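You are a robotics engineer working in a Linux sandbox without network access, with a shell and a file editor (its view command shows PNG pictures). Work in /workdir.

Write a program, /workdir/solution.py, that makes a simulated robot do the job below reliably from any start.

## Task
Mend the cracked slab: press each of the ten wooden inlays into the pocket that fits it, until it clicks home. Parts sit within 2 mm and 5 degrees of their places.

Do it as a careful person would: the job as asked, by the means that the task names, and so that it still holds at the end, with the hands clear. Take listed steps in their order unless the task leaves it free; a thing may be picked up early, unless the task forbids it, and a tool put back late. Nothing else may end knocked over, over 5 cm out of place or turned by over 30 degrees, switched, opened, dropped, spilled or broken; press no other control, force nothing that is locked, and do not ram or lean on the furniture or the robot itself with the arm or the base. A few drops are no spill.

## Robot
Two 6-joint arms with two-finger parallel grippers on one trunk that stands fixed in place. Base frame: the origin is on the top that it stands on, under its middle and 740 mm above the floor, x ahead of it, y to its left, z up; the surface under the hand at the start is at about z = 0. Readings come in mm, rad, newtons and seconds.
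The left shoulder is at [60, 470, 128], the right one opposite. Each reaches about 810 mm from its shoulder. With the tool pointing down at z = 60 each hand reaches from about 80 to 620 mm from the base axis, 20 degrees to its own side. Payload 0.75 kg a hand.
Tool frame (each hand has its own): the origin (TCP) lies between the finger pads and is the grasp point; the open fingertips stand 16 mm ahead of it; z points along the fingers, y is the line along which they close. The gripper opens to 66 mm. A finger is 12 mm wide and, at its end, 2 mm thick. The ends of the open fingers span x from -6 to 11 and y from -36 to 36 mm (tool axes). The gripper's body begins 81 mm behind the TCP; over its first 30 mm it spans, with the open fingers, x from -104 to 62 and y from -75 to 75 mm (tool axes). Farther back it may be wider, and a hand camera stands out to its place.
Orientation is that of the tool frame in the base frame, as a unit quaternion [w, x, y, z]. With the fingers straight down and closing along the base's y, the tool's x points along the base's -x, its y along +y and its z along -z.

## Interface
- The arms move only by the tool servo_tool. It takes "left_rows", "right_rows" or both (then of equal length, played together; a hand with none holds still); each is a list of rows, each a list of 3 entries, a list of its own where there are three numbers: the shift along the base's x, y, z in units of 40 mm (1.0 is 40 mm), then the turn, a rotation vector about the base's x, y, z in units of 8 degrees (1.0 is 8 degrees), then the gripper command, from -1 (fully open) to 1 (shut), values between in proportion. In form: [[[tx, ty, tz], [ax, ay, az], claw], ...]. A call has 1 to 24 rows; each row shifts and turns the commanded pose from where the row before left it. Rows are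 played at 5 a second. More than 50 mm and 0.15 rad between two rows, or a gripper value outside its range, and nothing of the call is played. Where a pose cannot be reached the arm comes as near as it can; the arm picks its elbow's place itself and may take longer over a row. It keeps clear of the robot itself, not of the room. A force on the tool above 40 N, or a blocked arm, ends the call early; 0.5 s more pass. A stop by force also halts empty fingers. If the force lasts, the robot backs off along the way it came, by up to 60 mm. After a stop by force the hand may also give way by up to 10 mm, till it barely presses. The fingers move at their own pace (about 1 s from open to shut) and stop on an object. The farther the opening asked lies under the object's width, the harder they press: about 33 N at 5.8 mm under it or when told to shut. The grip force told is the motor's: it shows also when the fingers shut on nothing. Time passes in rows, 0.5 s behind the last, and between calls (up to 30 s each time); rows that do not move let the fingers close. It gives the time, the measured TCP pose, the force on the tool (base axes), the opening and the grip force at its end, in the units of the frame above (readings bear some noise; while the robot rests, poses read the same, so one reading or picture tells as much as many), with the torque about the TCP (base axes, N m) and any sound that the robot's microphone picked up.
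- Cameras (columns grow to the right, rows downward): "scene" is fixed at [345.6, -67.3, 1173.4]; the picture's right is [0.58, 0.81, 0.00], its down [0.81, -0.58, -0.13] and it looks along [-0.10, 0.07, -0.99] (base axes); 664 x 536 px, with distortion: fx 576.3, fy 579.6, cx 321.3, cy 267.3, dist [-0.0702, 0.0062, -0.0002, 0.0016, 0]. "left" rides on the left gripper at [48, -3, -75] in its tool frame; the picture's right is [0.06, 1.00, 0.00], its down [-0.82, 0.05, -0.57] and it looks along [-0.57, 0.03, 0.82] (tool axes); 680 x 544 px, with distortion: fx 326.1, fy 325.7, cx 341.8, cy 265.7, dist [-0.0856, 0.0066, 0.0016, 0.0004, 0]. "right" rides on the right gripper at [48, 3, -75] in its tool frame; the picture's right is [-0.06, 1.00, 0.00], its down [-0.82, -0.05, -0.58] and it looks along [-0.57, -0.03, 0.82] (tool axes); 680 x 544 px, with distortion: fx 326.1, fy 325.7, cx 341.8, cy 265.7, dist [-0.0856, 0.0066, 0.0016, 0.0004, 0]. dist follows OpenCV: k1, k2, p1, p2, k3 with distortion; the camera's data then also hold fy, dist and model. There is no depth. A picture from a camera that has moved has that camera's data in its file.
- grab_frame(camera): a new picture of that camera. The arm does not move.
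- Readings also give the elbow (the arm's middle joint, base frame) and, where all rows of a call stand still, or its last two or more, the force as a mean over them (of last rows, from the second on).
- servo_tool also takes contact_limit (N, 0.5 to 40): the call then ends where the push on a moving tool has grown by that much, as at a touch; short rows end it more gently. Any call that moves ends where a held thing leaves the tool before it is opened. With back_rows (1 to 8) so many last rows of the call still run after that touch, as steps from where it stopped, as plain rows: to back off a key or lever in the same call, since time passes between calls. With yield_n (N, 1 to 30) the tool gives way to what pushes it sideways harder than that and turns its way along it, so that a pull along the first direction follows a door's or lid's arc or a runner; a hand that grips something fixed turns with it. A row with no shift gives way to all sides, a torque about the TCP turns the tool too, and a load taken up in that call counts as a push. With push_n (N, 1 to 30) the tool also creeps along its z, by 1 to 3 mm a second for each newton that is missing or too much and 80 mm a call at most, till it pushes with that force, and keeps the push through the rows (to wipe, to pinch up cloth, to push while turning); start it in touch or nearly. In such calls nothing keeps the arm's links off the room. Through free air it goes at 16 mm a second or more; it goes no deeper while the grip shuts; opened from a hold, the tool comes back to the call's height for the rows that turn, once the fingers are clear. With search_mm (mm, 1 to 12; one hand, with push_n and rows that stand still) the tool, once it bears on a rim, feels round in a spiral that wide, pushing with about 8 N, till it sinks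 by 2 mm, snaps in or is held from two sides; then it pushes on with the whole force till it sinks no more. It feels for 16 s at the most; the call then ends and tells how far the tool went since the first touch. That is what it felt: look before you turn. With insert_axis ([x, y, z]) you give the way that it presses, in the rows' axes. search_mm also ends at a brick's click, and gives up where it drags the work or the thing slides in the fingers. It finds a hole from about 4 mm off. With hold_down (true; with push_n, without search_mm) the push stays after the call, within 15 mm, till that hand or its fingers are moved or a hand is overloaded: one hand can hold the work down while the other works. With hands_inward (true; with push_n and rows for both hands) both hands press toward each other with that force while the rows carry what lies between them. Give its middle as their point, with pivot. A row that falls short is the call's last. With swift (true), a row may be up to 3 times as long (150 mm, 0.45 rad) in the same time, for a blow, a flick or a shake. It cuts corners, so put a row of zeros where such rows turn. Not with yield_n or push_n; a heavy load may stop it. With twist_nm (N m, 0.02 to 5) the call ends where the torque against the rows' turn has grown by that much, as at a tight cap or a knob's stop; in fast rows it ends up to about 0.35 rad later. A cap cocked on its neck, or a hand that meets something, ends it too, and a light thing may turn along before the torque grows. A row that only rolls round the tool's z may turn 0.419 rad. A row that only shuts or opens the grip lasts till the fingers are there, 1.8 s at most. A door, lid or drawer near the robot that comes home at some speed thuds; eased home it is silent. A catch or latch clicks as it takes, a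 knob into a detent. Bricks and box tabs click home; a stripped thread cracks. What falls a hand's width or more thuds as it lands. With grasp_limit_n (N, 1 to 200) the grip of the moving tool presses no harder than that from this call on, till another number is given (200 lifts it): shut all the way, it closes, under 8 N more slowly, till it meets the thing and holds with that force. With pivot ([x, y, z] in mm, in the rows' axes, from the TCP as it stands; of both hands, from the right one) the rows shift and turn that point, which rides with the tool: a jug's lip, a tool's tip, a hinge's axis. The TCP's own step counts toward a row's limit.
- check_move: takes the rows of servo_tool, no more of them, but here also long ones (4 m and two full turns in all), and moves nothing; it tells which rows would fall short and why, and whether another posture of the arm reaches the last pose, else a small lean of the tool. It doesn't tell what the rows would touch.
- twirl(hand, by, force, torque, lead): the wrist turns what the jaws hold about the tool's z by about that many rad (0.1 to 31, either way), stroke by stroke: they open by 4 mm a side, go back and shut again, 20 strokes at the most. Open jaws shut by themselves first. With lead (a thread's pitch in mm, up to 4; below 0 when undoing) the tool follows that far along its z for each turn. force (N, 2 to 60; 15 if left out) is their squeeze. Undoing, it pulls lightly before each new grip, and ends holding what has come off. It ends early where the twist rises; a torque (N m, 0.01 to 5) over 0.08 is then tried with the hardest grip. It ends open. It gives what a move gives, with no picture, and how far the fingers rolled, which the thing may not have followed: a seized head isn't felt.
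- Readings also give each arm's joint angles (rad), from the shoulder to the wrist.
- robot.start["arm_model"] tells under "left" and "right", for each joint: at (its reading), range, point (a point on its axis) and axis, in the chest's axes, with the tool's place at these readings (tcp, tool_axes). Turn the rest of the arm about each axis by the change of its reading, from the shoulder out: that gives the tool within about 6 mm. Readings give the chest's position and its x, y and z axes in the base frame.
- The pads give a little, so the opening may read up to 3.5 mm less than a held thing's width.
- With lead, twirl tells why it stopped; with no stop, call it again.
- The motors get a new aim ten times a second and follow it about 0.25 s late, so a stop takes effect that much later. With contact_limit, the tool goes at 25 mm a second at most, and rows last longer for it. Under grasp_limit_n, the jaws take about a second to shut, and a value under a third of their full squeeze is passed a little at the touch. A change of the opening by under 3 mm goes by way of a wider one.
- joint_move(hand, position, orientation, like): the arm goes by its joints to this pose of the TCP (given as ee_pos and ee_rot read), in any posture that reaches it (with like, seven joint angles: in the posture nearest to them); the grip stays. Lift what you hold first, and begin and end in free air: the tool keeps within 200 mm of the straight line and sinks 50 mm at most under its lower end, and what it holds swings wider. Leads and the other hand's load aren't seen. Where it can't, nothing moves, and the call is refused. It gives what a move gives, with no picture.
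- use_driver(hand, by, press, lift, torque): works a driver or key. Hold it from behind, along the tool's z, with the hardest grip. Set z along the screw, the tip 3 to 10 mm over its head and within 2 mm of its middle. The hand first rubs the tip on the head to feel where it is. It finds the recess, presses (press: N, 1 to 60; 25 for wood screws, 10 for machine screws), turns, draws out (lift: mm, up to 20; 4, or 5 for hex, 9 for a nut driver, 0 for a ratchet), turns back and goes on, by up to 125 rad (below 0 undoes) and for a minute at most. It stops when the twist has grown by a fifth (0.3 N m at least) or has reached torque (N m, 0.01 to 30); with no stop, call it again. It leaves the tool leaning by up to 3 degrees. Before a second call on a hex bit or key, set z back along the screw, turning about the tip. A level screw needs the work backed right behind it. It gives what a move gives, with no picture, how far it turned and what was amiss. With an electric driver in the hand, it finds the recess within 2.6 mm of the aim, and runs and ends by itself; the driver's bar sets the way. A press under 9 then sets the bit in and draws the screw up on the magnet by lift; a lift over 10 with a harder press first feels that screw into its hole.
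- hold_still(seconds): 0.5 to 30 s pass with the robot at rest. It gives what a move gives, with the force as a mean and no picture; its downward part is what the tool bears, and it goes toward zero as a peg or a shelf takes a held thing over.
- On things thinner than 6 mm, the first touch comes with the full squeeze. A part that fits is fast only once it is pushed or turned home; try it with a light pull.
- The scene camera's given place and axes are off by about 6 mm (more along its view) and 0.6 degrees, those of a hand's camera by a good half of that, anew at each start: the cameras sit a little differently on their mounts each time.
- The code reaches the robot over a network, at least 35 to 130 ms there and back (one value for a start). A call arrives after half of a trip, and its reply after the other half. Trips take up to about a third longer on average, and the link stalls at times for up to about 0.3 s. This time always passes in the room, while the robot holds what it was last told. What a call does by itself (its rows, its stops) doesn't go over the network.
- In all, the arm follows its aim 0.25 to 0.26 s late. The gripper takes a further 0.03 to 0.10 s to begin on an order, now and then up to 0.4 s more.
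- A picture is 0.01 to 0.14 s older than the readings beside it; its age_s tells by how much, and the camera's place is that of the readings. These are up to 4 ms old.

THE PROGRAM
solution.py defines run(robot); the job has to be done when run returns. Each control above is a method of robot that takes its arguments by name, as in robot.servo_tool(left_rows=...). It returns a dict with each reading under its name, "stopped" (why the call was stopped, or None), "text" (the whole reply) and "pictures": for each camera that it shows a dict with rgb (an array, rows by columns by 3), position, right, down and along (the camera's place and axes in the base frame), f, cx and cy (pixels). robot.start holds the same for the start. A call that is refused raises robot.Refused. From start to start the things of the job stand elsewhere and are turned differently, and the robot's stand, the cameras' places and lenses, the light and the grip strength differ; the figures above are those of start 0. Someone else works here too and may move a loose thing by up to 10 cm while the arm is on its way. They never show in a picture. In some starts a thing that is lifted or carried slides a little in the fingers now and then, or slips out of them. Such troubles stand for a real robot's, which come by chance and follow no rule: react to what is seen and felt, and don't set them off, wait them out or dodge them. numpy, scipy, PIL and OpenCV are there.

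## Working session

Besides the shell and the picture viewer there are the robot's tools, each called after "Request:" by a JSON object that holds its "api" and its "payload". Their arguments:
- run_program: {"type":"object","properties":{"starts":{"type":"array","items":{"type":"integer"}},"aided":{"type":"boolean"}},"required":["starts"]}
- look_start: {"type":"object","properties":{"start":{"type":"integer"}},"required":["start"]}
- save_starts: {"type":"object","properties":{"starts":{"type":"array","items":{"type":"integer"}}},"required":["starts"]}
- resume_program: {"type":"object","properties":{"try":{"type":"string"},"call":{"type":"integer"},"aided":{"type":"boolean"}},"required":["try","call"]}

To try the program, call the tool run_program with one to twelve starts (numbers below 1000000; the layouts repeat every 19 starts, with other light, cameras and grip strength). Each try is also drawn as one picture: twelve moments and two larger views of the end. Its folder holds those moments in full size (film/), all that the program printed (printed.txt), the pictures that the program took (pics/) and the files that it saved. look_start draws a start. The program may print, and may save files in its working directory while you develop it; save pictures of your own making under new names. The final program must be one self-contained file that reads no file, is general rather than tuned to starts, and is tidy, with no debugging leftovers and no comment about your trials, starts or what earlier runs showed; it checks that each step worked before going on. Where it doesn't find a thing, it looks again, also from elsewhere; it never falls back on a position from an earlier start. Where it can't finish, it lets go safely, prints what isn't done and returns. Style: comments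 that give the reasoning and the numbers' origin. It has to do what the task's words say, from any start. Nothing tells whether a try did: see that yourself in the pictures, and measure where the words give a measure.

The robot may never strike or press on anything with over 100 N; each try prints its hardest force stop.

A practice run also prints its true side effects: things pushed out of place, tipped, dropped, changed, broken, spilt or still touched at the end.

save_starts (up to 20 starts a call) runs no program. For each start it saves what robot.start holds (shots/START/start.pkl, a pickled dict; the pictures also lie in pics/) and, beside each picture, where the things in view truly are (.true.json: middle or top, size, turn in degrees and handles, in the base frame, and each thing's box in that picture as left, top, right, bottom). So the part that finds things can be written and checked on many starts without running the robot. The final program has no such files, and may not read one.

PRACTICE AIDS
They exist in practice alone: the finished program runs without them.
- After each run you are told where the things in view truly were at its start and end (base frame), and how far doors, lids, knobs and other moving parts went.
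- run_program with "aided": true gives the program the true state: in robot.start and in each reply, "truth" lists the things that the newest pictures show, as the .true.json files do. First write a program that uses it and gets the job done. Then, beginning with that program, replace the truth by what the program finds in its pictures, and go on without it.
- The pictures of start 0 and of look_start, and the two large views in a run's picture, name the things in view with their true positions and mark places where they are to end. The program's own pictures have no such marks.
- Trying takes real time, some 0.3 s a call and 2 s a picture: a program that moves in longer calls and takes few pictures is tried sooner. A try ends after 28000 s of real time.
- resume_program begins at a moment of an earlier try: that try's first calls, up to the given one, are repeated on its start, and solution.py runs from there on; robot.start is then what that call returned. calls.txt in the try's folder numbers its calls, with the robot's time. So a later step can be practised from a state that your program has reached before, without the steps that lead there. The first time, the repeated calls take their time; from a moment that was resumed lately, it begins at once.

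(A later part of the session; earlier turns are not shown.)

```bash
cd /workdir && ls -la && wc -l *.py && cat vis.py
```

```text
total 24820
drwxr-xr-x  8 agent agent     4096 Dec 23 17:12 .
drwxr-xr-x 22 root  root      4096 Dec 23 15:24 ..
drwxr-xr-x  2 agent agent     4096 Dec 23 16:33 __pycache__
-rw-r--r--  1 agent agent    10244 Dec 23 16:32 arm.py
-rw-r--r--  1 agent agent     4373 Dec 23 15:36 ba.py
-rw-r--r--  1 agent agent     2307 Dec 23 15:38 ba2.pkl
-rw-r--r--  1 agent agent     3808 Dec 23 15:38 ba2.py
-rw-r--r--  1 agent agent     1251 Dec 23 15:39 cal1.py
-rw-r--r--  1 agent agent     1386 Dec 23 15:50 cal2.py
-rw-r--r--  1 agent agent   294423 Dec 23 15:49 cal3.pkl
-rw-r--r--  1 agent agent     1842 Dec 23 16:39 col.py
-rw-r--r--  1 agent agent     2968 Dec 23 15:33 dev.py
-rw-r--r--  1 agent agent     1411 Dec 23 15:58 devlog.py
-rw-r--r--  1 agent agent     2729 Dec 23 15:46 fing.py
-rw-r--r--  1 agent agent     1612 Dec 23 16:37 lay.py
-rw-r--r--  1 agent agent 24960128 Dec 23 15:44 ortho.npy
drwxr-xr-x  2 agent agent     4096 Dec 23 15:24 pics
-rw-r--r--  1 agent agent      628 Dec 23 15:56 plot.py
drwxr-xr-x 13 agent agent     4096 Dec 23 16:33 runs
drwxr-xr-x 21 agent agent     4096 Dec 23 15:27 shots
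-rw-r--r--  1 agent agent     1352 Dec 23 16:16 sid.py
-rw-r--r--  1 agent agent     3293 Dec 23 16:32 solution.py
drwxr-xr-x  3 agent agent     4096 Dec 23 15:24 start0
-rw-r--r--  1 agent agent     1718 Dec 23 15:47 t1.py
-rw-r--r--  1 agent agent     1031 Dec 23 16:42 t2.py
-rw-r--r--  1 agent agent      543 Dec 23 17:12 t3.py
-rw-r--r--  1 agent agent      523 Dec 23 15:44 tr.py
-rw-r--r--  1 agent agent     1857 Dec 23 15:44 tr2.py
drwxr-xr-x  2 agent agent     4096 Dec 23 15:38 v
-rw-r--r--  1 agent agent    30519 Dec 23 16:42 vis.py
-rw-r--r--  1 agent agent     1568 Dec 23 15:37 xs.npy
  235 arm.py
   73 ba.py
   70 ba2.py
   22 cal1.py
   23 cal2.py
   26 col.py
   57 dev.py
   26 devlog.py
   49 fing.py
   32 lay.py
    9 plot.py
   24 sid.py
   52 solution.py
   27 t1.py
   14 t2.py
    7 t3.py
   10 tr.py
   35 tr2.py
  644 vis.py
 1435 total
import itertools
from dataclasses import dataclass
from functools import cached_property

import cv2
import numpy as np
from scipy.interpolate import CubicSpline
from scipy.spatial import ConvexHull
from scipy.spatial.transform import Rotation

# ---------------------------------------------------------------------------
# Rigid poses: 4 x 4 matrices, mm and rad
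# ---------------------------------------------------------------------------
DEG = np.pi / 180


def pose(shift=(0, 0, 0), turn=(0, 0, 0)):
    T = np.eye(4)
    T[:3, :3] = Rotation.from_rotvec(np.array(turn, float)).as_matrix()
    T[:3, 3] = shift
    return T


def inv(T):
    out = np.eye(4)
    out[:3, :3] = T[:3, :3].T
    out[:3, 3] = -T[:3, :3].T @ T[:3, 3]
    return out


def apply(T, points):
    return np.asarray(points, float) @ T[:3, :3].T + T[:3, 3]


def turn_of(T):
    return Rotation.from_matrix(T[:3, :3]).as_rotvec()


def six(T):
    """Shift and rotation vector of a pose, as one vector."""
    return np.r_[T[:3, 3], turn_of(T)]


def unit(v):
    return v / (np.linalg.norm(v, axis=-1, keepdims=True) + 1e-12)


# ---------------------------------------------------------------------------
# The drawing of the work, measured in rectified hand-camera pictures
# ---------------------------------------------------------------------------
INLAY_HEIGHT = 22.0
CHAMFER = 1.0
FOOT = 1.0
SLAB_TOP = 30.0
SLAB_HALF_LENGTH = 220.0
POCKET_DEPTH = 12.0
PLAY = 0.3            # between an inlay and its pocket, on each side


@dataclass(frozen=True)
class Kind:
    """An inlay's shape, and its pocket's middle on the slab (x across, y along)."""
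    name: str
    length: float
    width: float
    waist: float      # 0 for a round inlay
    pocket: tuple

    @property
    def round(self):
        return self.waist == 0

    def outline(self, grow=0.0):
        """Corners of the outline, anticlockwise, with the length along x."""
        if self.round:
            a = np.arange(40) * np.pi / 20
            return (self.width / 2 + grow) * np.c_[np.cos(a), np.sin(a)]
        slope = (self.width - self.waist) / self.length
        side = grow * np.hypot(1, slope)
        x, y, w = self.length / 2 + grow, self.width / 2 + side + slope * grow, self.waist / 2 + side
        return np.array([[x, y], [0, w], [-x, y], [-x, -y], [0, -w], [x, -y]])


KINDS = [
    Kind("butterfly 40", 40, 19.2, 7.9, (1.3, -128.0)),
    Kind("butterfly 56", 56, 20.2, 8.3, (2.1, -80.0)),
    Kind("butterfly 72", 72, 30.2, 12.5, (11.5, -28.0)),
    Kind("butterfly 48", 48, 24.2, 9.9, (-3.9, 23.85)),
    Kind("butterfly 80", 80, 23.3, 9.6, (-4.7, 75.75)),
    Kind("butterfly 64", 64, 27.3, 11.2, (-12.1, 129.7)),
    Kind("butterfly 88", 88, 31.3, 12.8, (3.9, 184.7)),
    Kind("round 22", 22, 22, 0, (-40.7, -175.95)),
    Kind("round 30", 30, 30, 0, (41.1, -181.95)),
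    Kind("round 16", 16, 16, 0, (63.1, 21.8)),
]

# Borders of the pale sapwood bands (x at even steps from y = -220 to 220), with
# the way towards the pale side, and those of the blue crack (y = -156 to 220).
BAND_BORDERS = [
    (1, [-93.8, -96.1, -97.6, -97.8, -96.1, -93.8, -91.6, -90.5, -90.0, -89.8, -88.7,
         -86.9, -85.6, -85.8, -87.6, -90.3, -92.6, -93.7, -93.7, -94.3, -95.1]),
    (-1, [86.9, 87.7, 88.1, 88.2, 89.5, 91.6, 94.3, 96.0, 96.1, 94.8, 93.0,
          91.8, 91.2, 90.9, 90.0, 87.8, 85.5, 83.8, 83.9, 85.6, 87.6]),
]
BAND_WIDTH = 10.0
CRACK_BORDERS = [
    (1, [-5.9, -1.5, 0.5, 0.3, -0.1, 0.8, 4.2, 7.8, 10.2, 9.2, 4.5, -0.6, -6.2,
         -7.6, -7.4, -7.2, -6.9, -10.4, -12.6, -14.5, -13.1, -7.4, -2.9, 3.1, 3.7, 2.8]),
    (-1, [-3.8, 0.5, 2.4, 2.3, 1.8, 3.2, 6.1, 10.5, 12.8, 11.9, 8.1, 1.8, -1.9,
          -4.4, -3.8, -2.2, -3.5, -4.9, -8.7, -9.7, -7.4, -3.3, 4.2, 7.5, 10.1, 9.1]),
]

# Mixes of red, green and blue that grow across an edge.
REDDER = (1.0, 0.0, 0.0)
BRIGHTER = (0.4, 0.4, 0.2)
BLUER = (-0.7, 0.0, 0.7)
GREENER = (-0.8, 0.8, 0.0)
ANY_CHANGE = (0.0, 0.0, 0.0)


@dataclass
class Edges:
    """Points on a thing's edges, in its own frame."""
    at: np.ndarray
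    along: np.ndarray
    across: np.ndarray    # towards the side where the colour mix is greater
    mix: np.ndarray
    blur: np.ndarray      # how unsure the edge's place is, in pixels

    @staticmethod
    def make(at, along, across, mix, blur=0.3):
        at = np.asarray(at, float)
        wide = [np.broadcast_to(np.asarray(v, float), at.shape) for v in (along, across, mix)]
        return Edges(at, *wide, np.full(len(at), blur))

    @staticmethod
    def line(a, b, across, mix, step=2.0, margin=1.5, blur=0.3):
        a, b = np.asarray(a, float), np.asarray(b, float)
        length = np.linalg.norm(b - a)
        s = np.linspace(margin, length - margin, max(2, int((length - 2 * margin) / step) + 1))
        return Edges.make(a + s[:, None] * unit(b - a), unit(b - a), across, mix, blur)

    @staticmethod
    def join(parts):
        return Edges(*(np.concatenate(column) for column in zip(*(vars(p).values() for p in parts))))

    def pick(self, which):
        return Edges(*(column[which] for column in vars(self).values()))

    def moved(self, T):
        R = T[:3, :3].T
        return Edges(apply(T, self.at), self.along @ R, self.across @ R, self.mix, self.blur)


def lifted(xy, z):
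    return np.c_[xy, np.full(len(xy), float(z))]


def rim(kind, grow, z, mix, step=2.0, blur=0.3):
    """The outline of an inlay or pocket at one height; 'across' points outward."""
    if kind.round:
        radius = kind.width / 2 + grow
        a = np.linspace(0, 2 * np.pi, int(2 * np.pi * radius / min(step, 1.5)), endpoint=False)
        out = lifted(np.c_[np.cos(a), np.sin(a)], 0)
        return Edges.make(radius * out + (0, 0, z), np.cross((0, 0, 1), out), out, mix, blur)
    corners = lifted(kind.outline(grow), z)
    return Edges.join([Edges.line(a, b, unit(np.cross(b - a, (0, 0, 1))), mix, step, blur=blur)
                       for a, b in zip(corners, np.roll(corners, -1, 0))])


def curve(knots, y0, y1, y, side, mix, blur):
    spline = CubicSpline(np.linspace(y0, y1, len(knots)), knots)
    along = unit(lifted(np.c_[spline(y, 1), np.ones(len(y))], 0))
    return Edges.make(lifted(np.c_[spline(y), y], 0), along, side * np.cross(along, (0, 0, 1)), mix, blur)


def slab_edges(eye, filled=()):
    """Lines on the slab's top, which is the plane z = 0 of the slab's frame."""
    parts = [rim(k, PLAY, 0, REDDER).moved(pose((*k.pocket, 0))) for k in KINDS if k not in filled]
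    y = np.arange(-215, 216, 4.0)
    for side, knots in BAND_BORDERS:
        parts.append(curve(knots, -220, 220, y, side, REDDER, 0.5))
        parts.append(curve(np.add(knots, side * BAND_WIDTH), -220, 220, y, -side, BRIGHTER, 1.5))
    y = np.array([v for v in np.arange(-150, 218, 2.5)
                  if all(abs(v - k.pocket[1]) > k.waist / 2 + 3 for k in KINDS if not k.round)])
    parts += [curve(knots, -156, 220, y, side, BLUER, 0.4) for side, knots in CRACK_BORDERS]
    for side in (-1, 1):
        # From beyond the end, its sawn face shows, and the green begins at its foot.
        end = side * SLAB_HALF_LENGTH
        z = 0 if side * eye[1] < SLAB_HALF_LENGTH else -SLAB_TOP
        parts.append(Edges.line((-82, end, z), (76, end, z), (0, side, 0), GREENER, 3.0, blur=0.5))
    return Edges.join(parts)


# ---------------------------------------------------------------------------
# Pictures, and fitting a thing's edges to them
# ---------------------------------------------------------------------------
class View:
    ray_tables = {}

    def __init__(self, picture):
        self.rgb = np.asarray(picture["rgb"]).astype(np.float32)
        self.focal = np.array([picture["f"], picture.get("fy", picture["f"])], float)
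        self.middle = np.array([picture["cx"], picture["cy"]], float)
        self.dist = np.asarray(picture.get("dist", np.zeros(5)), float)
        self.told = np.eye(4)     # the camera's pose as the robot reckons it
        self.told[:3, :3] = Rotation.from_matrix(
            np.array([picture[axis] for axis in ("right", "down", "along")]).T).as_matrix()
        self.told[:3, 3] = picture["position"]
        self.camera = self.told   # the best knowledge of that pose
        self.blocked = np.zeros(self.rgb.shape[:2], np.uint8)

    def project(self, points):
        """Pixels of points given in the camera's frame."""
        k1, k2, p1, p2, k3 = self.dist
        z = np.maximum(points[..., 2], 1.0)
        x, y = points[..., 0] / z, points[..., 1] / z
        r2 = np.minimum(x * x + y * y, 3.5)    # the lens model holds no farther out
        k = 1 + r2 * (k1 + r2 * (k2 + r2 * k3))
        return np.stack([x * k + 2 * p1 * x * y + p2 * (r2 + 2 * x * x),
                         y * k + 2 * p2 * x * y + p1 * (r2 + 2 * y * y)], -1) * self.focal + self.middle

    def pixels(self, points):
        """Pixels of points given in the base frame."""
        return self.project(apply(inv(self.camera), points))

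    @cached_property
    def rays(self):
        """Each pixel's line of sight in the camera's frame; worked out once for a lens."""
        lens = (*self.focal, *self.middle, *self.dist)
        if lens not in self.ray_tables:
            seen = (np.dstack(np.indices(self.blocked.shape)[::-1]) - self.middle) / self.focal
            ray = np.dstack([seen, np.ones(self.blocked.shape)])
            for _ in range(8):
                ray[..., :2] += seen - (self.project(ray) - self.middle) / self.focal
            self.ray_tables[lens] = ray.astype(np.float32)
        return self.ray_tables[lens]

    def ground(self, z):
        """For each pixel, the x and y where its line of sight meets a level plane."""
        rays = self.rays @ self.camera[:3, :3].T.astype(np.float32)
        return self.camera[:2, 3] + rays[..., :2] * (z - self.camera[2, 3]) / np.minimum(rays[..., 2:], -1e-3)

    def plan(self, image, middle, z, half, step=1.0):
        """A square of the picture as seen from above: rows along x, columns along y."""
        ticks = np.arange(-half, half + step / 2, step)
        x, y = np.meshgrid(middle[0] + ticks, middle[1] + ticks, indexing="ij")
        pixels = self.pixels(np.dstack([x, y, np.full_like(x, z)])).astype(np.float32)
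        return cv2.remap(image.astype(np.float32), pixels, None, cv2.INTER_LINEAR)

    @cached_property
    def colours(self):
        """Where the green table shows, and how much each pixel looks like wood.

        The table's own colour serves as white balance. Against it the woods reach
        0.3 to 0.6, or half of that in shade, and the grey robot stays under 0.1.
        """
        smooth = cv2.GaussianBlur(self.rgb, (0, 0), 0.8) + 4
        green = cv2.GaussianBlur(np.log(smooth) @ np.float32([-1, 2, -1]), (0, 0), 1)
        lit = smooth[..., 1] > 55
        table = lit & (green > np.percentile(green[lit], 92) - 0.15)
        r, g, b = np.moveaxis(smooth / np.median(smooth[table], 0), -1, 0)
        return table, r - g - 0.6 * np.maximum(b - g, 0)

    def shows(self, pixels, blocked=None, border=5):
        h, w = self.blocked.shape
        u, v = np.moveaxis(np.rint(np.clip(pixels, -1, 9999)).astype(int), -1, 0)
        inside = (u >= border) & (u < w - border) & (v >= border) & (v < h - border)
        mask = self.blocked if blocked is None else blocked
        return inside & (mask[np.clip(v, 0, h - 1), np.clip(u, 0, w - 1)] == 0)

    def cover(self, solids, margin=0):
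        """Mask of the pixels that convex solids (corners in the camera's frame) take up."""
        mask = np.zeros_like(self.blocked)
        for corners in solids:
            flat = (corners[:, :2] / np.maximum(corners[:, 2:], 1.0)).astype(np.float32)
            hull = cv2.convexHull(flat)[:, 0]
            t = np.linspace(0, 1, 8, endpoint=False)[:, None]
            border = np.concatenate([a + t * (b - a) for a, b in zip(hull, np.roll(hull, -1, 0))])
            pixels = np.clip(self.project(lifted(border, 1)), -3000, 3000)
            cv2.fillPoly(mask, [np.rint(pixels * 8).astype(np.int32)], 1, shift=3)
        if margin:
            mask = cv2.dilate(mask, cv2.getStructuringElement(cv2.MORPH_ELLIPSE, (2 * margin + 1,) * 2))
        return mask

    def trace(self, edges, T):
        """Pixels of the edge points, and the picture's direction across each edge."""
        pixels = self.project(apply(T, edges.at))
        along = unit(self.project(apply(T, edges.at + 0.1 * edges.along)) - pixels)
        normal = along[:, ::-1] * (1, -1)
        side = self.project(apply(T, edges.at + 0.1 * edges.across)) - pixels
        return pixels, normal * np.where((side * normal).sum(1) < 0, -1, 1)[:, None]

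    def seek(self, pixels, normal, mix, reach):
        """Distance along each normal to the edge that shows there, and its contrast."""
        s = np.arange(-reach - 1.5, reach + 1.6, 0.5)
        t = np.arange(-2, 3.0)
        grid = (pixels[:, None, None] + s[None, :, None, None] * normal[:, None, None]
                + t[None, None, :, None] * (normal[:, ::-1] * (1, -1))[:, None, None])
< truncated lines 353-409 >
...def miss(T):
            return ((found - view.project(apply(T, edges.at))) * normal).sum(1)

        for _ in range(3):
            r = miss(T)
            J = np.array([(r - miss(T @ pose(d[:3], d[3:]))) / d.sum()
                          for d in np.diag([1e-2] * 3 + [1e-4] * 3)]).T
            # Neighbouring points share their errors, so each counts as a third.
            scale = np.maximum(edges.blur * 1.5, reach / 4)
            weight = trust / (1 + (r / scale) ** 2) / edges.blur ** 2 / 3
            info = J.T @ (J * weight[:, None]) + prior_info
            step = np.linalg.solve(info, J.T @ (weight * r) + prior_info @ six(inv(T) @ prior))
            T = T @ pose(step[:3], step[3:])
        good = (np.abs(miss(T)) < 0.5 + edges.blur) & (trust > 0.1)
        result = Fit(T, float(good.mean()), int(good.sum()), np.linalg.inv(info))
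    return result


def best_guesses(view, edges, guesses, blur, keep, blocked=None):
    """Of many poses, those that lay the edges along steps of the right colour."""
    smooth = cv2.GaussianBlur(view.rgb, (0, 0), blur)
    gx, gy = (cv2.Sobel(smooth, cv2.CV_32F, *d, ksize=3) * blur / 8 for d in ((1, 0), (0, 1)))
    h, w = view.blocked.shape
    guesses = np.asarray(guesses)
    scores = []
    for T in np.array_split(guesses, len(guesses) // 300 + 1):
        R, shift = T[:, :3, :3].transpose(0, 2, 1), T[:, None, :3, 3]
        points = edges.at @ R + shift
        pixels = view.project(points)
        normal = unit(view.project(points + edges.along @ R) - pixels)[..., ::-1] * (1, -1)
        side = ((view.project(points + edges.across @ R) - pixels) * normal).sum(-1, keepdims=True)
        normal *= np.sign(side)
        u = np.clip(np.rint(pixels[..., 0]), 0, w - 1).astype(int)
        v = np.clip(np.rint(pixels[..., 1]), 0, h - 1).astype(int)
        across = gx[v, u] * normal[..., :1] + gy[v, u] * normal[..., 1:]
        along = gx[v, u] * normal[..., 1:] - gy[v, u] * normal[..., :1]
        signed = edges.mix.any(1)
        a = np.where(signed, (across * edges.mix).sum(-1), np.linalg.norm(across, axis=-1))
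        b = np.where(signed, np.abs((along * edges.mix).sum(-1)), np.linalg.norm(along, axis=-1))
        scores.append((view.shows(pixels, blocked) * (a - b) / (np.hypot(a, b) + 4)).sum(1))
    return guesses[np.argsort(-np.concatenate(scores))[:keep]]


# ---------------------------------------------------------------------------
# The fingers, as the hand's camera sees them
# ---------------------------------------------------------------------------
TIP = np.array([2.8, 0.0, 16.0])    # the middle between the fingertips, in the tool's frame


def finger_edges(opening):
    """Each finger's three straight borders, fitted to pictures at two openings."""
    parts = []
    for side in (-1, 1):
        def at(x, out, z):
            return x, side * (opening / 2 + out), z
        parts += [Edges.line(at(7.65, 2.4, 16), at(15.9, 18.9, -24), (0, 0, 1), BRIGHTER, 2.5),
                  Edges.line(at(7.65, 0, 16), at(-2.1, 0, 16), (0, -side, 0), BRIGHTER, 0.7, 2.0),
                  Edges.line(at(-2.1, 0, 16), at(-20.5, 5.1, -34), (0, -side, 0), BRIGHTER, 3.0, 2.5)]
    return Edges.join(parts)


def finger_solids(opening):
    """Convex hulls round the fingers and their roots, in the tool's frame."""
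    blade = [(7.65, 0, 16), (7.65, 2.4, 16), (-2.1, 0, 16), (-2.1, 2.4, 16),
             (22.5, 32, -56), (22.5, 4, -56), (-32, 8.3, -65), (-32, 35, -65)]
    root = [(x, y, z) for x, z in ((24, -40), (31, -52), (31, -72), (-32, -72)) for y in (5, 45)]
    return [(np.array(solid) + (0, opening / 2, 0)) * (1, side, 1)
            for solid in (blade, root) for side in (-1, 1)]


def find_mount(view, nominal, opening):
    """The camera's true pose on the hand, from where the fingers show."""
    edges = finger_edges(opening)
    shifts = itertools.product(np.arange(-12, 12.1, 2), repeat=3)
    guesses = best_guesses(view, edges, [inv(nominal) @ pose(s) for s in shifts], 3, 3)
    at_camera = carried(pose(nominal[:3, 3]))
    cov = at_camera @ spread(3.5, 0.3) @ at_camera.T
    return max((fit_edges(view, lambda _: edges, T, inv(nominal), cov, (10, 6, 3, 1.5)) for T in guesses),
               key=lambda fit: fit.count)


# ---------------------------------------------------------------------------
# Inlays: the frame lies in the middle of the underside, x along the length
# ---------------------------------------------------------------------------
class Shape:
    """An inlay as a prism with chamfered ends, and those of its edges that an eye sees."""

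    def __init__(self, kind):
        self.kind = kind
        levels = [(-FOOT, 0), (0, FOOT), (0, INLAY_HEIGHT - CHAMFER), (-CHAMFER, INLAY_HEIGHT)]
        rings = np.array([lifted(kind.outline(grow), z) for grow, z in levels])
        ahead = np.roll(rings, -1, 1)
        n = rings.shape[1]
        up = np.tile((0, 0, 1.0), (1, n, 1))
        faces = np.concatenate([-up, unit(np.cross(ahead - rings, np.roll(rings, -1, 0) - rings))[:3], up])
        parts, sides = [], []

        def add(a, b, face, other):
            step, margin = (1.0, 0.45 * np.linalg.norm(b - a)) if np.linalg.norm(b - a) < 3 else (1.2, 1.2)
            parts.append(Edges.line(a, b, face + other, GREENER, step, margin))
            sides.append(np.tile([face, other], (len(parts[-1].at), 1, 1)))

        for i in range(n):
            for level in range(4):
                add(rings[level, i], ahead[level, i], faces[level, i], faces[level + 1, i])
            if kind.round or rings[1, i, 0] != 0:
                add(rings[1, i], rings[2, i], faces[2, i - 1], faces[2, i])
        self.edges, self.faces = Edges.join(parts), np.concatenate(sides)
        self.is_shoulder = np.isclose(self.edges.at[:, 2], INLAY_HEIGHT - CHAMFER)
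        corners = rings.reshape(-1, 3)
        self.solids = [corners] if kind.round else [corners[side * corners[:, 0] >= 0] for side in (-1, 1)]
        self.walls = [np.unique(ConvexHull(solid).equations.round(6), axis=0) for solid in self.solids]

    def seen_from(self, eye, mix=GREENER, creases=True):
        sight = eye - self.edges.at
        facing = np.einsum("nfk,nk->nf", self.faces, sight) > 0
        border = facing[:, 0] != facing[:, 1]
        # Where a side shows below the top, the chamfer between them is one broad step.
        crease = facing.all(1) & self.is_shoulder & creases
        edges = Edges(self.edges.at + crease[:, None] * 0.3 * (np.array([0, 0, 1]) - self.faces[:, 0]),
                      self.edges.along, self.edges.across,
                      np.where(border[:, None], mix, ANY_CHANGE), np.where(border, 0.35, 1.2))
        # One wing may hide the other.
        return edges.pick((border | crease) & (self.kind.round | ~self.hides(edges.at, eye, -0.35)))

    def hides(self, points, eye, grow):
        """Which points the inlay, grown by so much, hides from the eye."""
        hidden = np.zeros(len(points), bool)
        for walls in self.walls:
            depth = points @ walls[:, :3].T + walls[:, 3] - grow
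            rate = (eye - points) @ walls[:, :3].T
            t = -depth / np.where(np.abs(rate) < 1e-9, 1e-9, rate)
            hidden |= np.maximum(np.where(rate < 0, t, 0).max(1), 0) < np.where(rate >= 0, t, 1).min(1)
        return hidden

    def cover(self, view, T, margin=0):
        return view.cover([apply(T, solid) for solid in self.solids], margin)


SHAPES = {kind: Shape(kind) for kind in KINDS}


def fit_inlay(view, kind, prior, cov, guesses=None, mix=GREENER, blocked=None):
    """Fit an inlay near the prior pose (camera frame), from the best of some guesses."""
    def edges_at(T):
        return SHAPES[kind].seen_from(inv(T)[:3, 3], mix)

    starts = [prior]
    if guesses is not None:
        starts = best_guesses(view, edges_at(prior).pick(slice(None, None, 2)), guesses, 2.5, 3, blocked)
    return max((fit_edges(view, edges_at, T, prior, cov, (8, 5, 3, 2, 1.5), blocked) for T in starts),
               key=lambda fit: fit.count)


# ---------------------------------------------------------------------------
# Finding the slab and the loose inlays
# ---------------------------------------------------------------------------
WOOD = 0.14


def seat(kind):
    """An inlay's pose in the slab's frame once it is home."""
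    return pose((*kind.pocket, -POCKET_DEPTH))


def level(T, z):
    """The pose laid flat at this height."""
    return pose((*T[:2, 3], z), (0, 0, np.arctan2(T[1, 0] - T[0, 1], T[0, 0] + T[1, 1])))


def beyond_slab(xy):
    """Roughly how far points (in the slab's frame) lie outside its outline."""
    x, y = xy[..., 0], xy[..., 1]
    low, high = (np.interp(y, np.linspace(-220, 220, len(knots)), knots) for _, knots in BAND_BORDERS)
    return np.maximum(np.maximum(low - x, x - high) - BAND_WIDTH, np.abs(y) - SLAB_HALF_LENGTH)


def fit_slab(view, slab, seated, cov, guesses=None):
    """Fit the slab near a pose in the base frame; cov is that of the camera's own pose."""
    prior = inv(view.camera) @ slab
    eye = inv(prior)[:3, 3]
    edges = slab_edges(eye, seated)
    for kind in seated:
        edges = edges.pick(~SHAPES[kind].hides(apply(inv(seat(kind)), edges.at), eye - seat(kind)[:3, 3], 1.5))
    for kind in seated:    # they stand proud, and have some play
        proud = SHAPES[kind].seen_from(eye - seat(kind)[:3, 3], ANY_CHANGE, creases=False).moved(seat(kind))
        proud.blur = proud.blur * 2.5
        edges = Edges.join([edges, proud.pick(proud.at[:, 2] > 1).pick(slice(None, None, 2))])
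    starts = [prior]
    if guesses is not None:
        starts = best_guesses(view, edges.pick(slice(None, None, 4)), guesses, 3, 4)
    cov = carried(inv(prior)) @ cov @ carried(inv(prior)).T
    return max((fit_edges(view, lambda _: edges, T, prior, cov, (10, 6, 4, 2.5, 1.5, 1.5)) for T in starts),
               key=lambda fit: fit.count)


def locate_slab(view, seated):
    """Find the slab anywhere on the table, as an oblong of wood with no wood round it."""
    step, half, middle = 5.0, 750, np.array([350.0, 0])
    table, wood = view.colours
    evidence = view.plan(np.float32(wood > WOOD) - table, middle, SLAB_TOP, half, step)
    ticks = np.arange(-280, 281, step)
    grid = lifted(np.dstack(np.meshgrid(ticks, ticks, indexing="ij")).reshape(-1, 2), 0)
    matches = []
    for yaw in np.arange(0, 180, 3) * DEG:
        outside = beyond_slab(apply(pose(turn=(0, 0, -yaw)), grid)).reshape(len(ticks), -1)
        template = np.float32(outside < 0) - 2 * np.float32((outside > 10) & (outside < 40))
        _, score, _, corner = cv2.minMaxLoc(cv2.matchTemplate(evidence, template, cv2.TM_CCORR))
        matches.append((score, yaw, *(middle - half - ticks[0] + step * np.array(corner[::-1]))))
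    _, yaw, x, y = max(matches)
    fits = []
    for slab in (pose((x, y, SLAB_TOP), (0, 0, yaw + half_turn)) for half_turn in (0, np.pi)):
        guesses = [inv(view.camera) @ slab @ pose((dx, dy, 0), (0, 0, turn * DEG))
                   for dx, dy in itertools.product(range(-12, 13, 3), repeat=2) for turn in (-3, -1.5, 0, 1.5, 3)]
        fits.append(fit_slab(view, slab, seated, spread(12, (0.5, 0.5, 3)), guesses))
    return max(fits, key=lambda fit: fit.count)


@dataclass(eq=False)
class Piece:
    """A loose inlay as last seen."""
    kind: Kind
    T: np.ndarray
    likeness: float    # overlap of its outline with the wood in the picture, 0 to 1
    sharp: bool        # seen whole and from near, so that its kind is sure

    @property
    def middle(self):
        return apply(self.T, (0, 0, INLAY_HEIGHT / 2))


def match_outline(view, evidence, middle, kinds):
    """The inlay and pose whose outline best covers the wood in a plan of the picture.

    The evidence is 1 on wood, -1 off it and 0 where the view is blocked.
    """
    eye, half, size = view.camera[:3, 3], len(evidence) // 2, 60

    def trial(kind, yaw):
        T = pose((*middle[:2], 0), (0, 0, yaw))
        template = np.zeros((2 * size + 1,) * 2, np.uint8)
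        for solid in SHAPES[kind].solids:
            sight = apply(T, solid) - eye
            flat = eye + sight * (middle[2] - eye[2]) / sight[:, 2:] - middle + size
            hull = cv2.convexHull(np.rint(flat[:, 1::-1] * 16).astype(np.int32))
            cv2.fillConvexPoly(template, hull, 255, cv2.LINE_AA, 4)
        template = np.clip(template / np.float32(127.5) - 1, 0, 1)    # the fill spills half a pixel
        _, score, _, (column, row) = cv2.minMaxLoc(cv2.matchTemplate(evidence, template, cv2.TM_CCORR))
        shown = (np.abs(evidence[row:, column:][:2 * size + 1, :2 * size + 1]) > 0)
        whole = (template * shown).sum() / template.sum()
        # A slight cost for size prefers the smallest inlay that explains a half-hidden blob.
        return (score - 0.03 * template.sum(), kind, yaw, whole,
                pose((row + size - half, column + size - half, 0)) @ T)

    def best(trials):
        return max(trials, key=lambda t: t[0])

    coarse = [best(trial(kind, yaw) for yaw in np.arange(0, 1 if kind.round else 180, 12) * DEG) for kind in kinds]
    score, kind, _, whole, T = best(trial(kind, yaw + turn * DEG)
                                    for _, kind, yaw, _, _ in sorted(coarse, key=lambda t: -t[0])[:3]
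                                    for turn in (-6, -3, 0, 3, 6))
    return kind, T, score / np.maximum(evidence, 0).sum(), whole


def find_pieces(view, slab, wall, kinds):
    """The loose inlays that a picture shows on the table."""
    table, wood = view.colours
    ground = view.ground(INLAY_HEIGHT / 2)
    hidden = (view.blocked > 0) | (ground[..., 0] > wall - 15)
    for z in (0, SLAB_TOP / 2, SLAB_TOP):
        hidden |= beyond_slab((view.ground(z) - slab[:2, 3]) @ slab[:2, :2]) < 5
    count, labels = cv2.connectedComponents(np.uint8((wood > WOOD) & ~hidden))
    pieces = []
    for label in np.flatnonzero(np.bincount(labels.ravel()) > 15)[1:]:
        blob = labels == label
        middle = np.r_[ground[blob].mean(0), INLAY_HEIGHT / 2]
        near = cv2.dilate(np.uint8(blob), np.ones((5, 5))) > 0
        ring = (cv2.dilate(np.uint8(blob), np.ones((13, 13))) > 0) & ~near
        if table[ring].mean() < 0.25 or np.ptp(ground[blob], axis=0).max() > 150:
            continue    # not on the table, or too large
        # Half-way between the table's colour and the inlay's lies its true border.
        share = np.clip((wood / np.percentile(wood[blob], 60) - 0.45) * 4, -1, 1)
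        evidence = view.plan(np.where(hidden, 0, np.where(near, share, -1)), middle, middle[2], 85)
        if cv2.erode(np.uint8(evidence > 0), np.ones((5, 5))).sum() < 25:
            continue    # a speck, or a sliver of the slab
        kind, T, likeness, whole = match_outline(view, evidence, middle, kinds)
        near_by = np.linalg.norm(middle - view.camera[:3, 3]) < 330
        pieces.append(Piece(kind, T, likeness, near_by and whole > 0.9 and likeness > 0.75))
    return pieces
```

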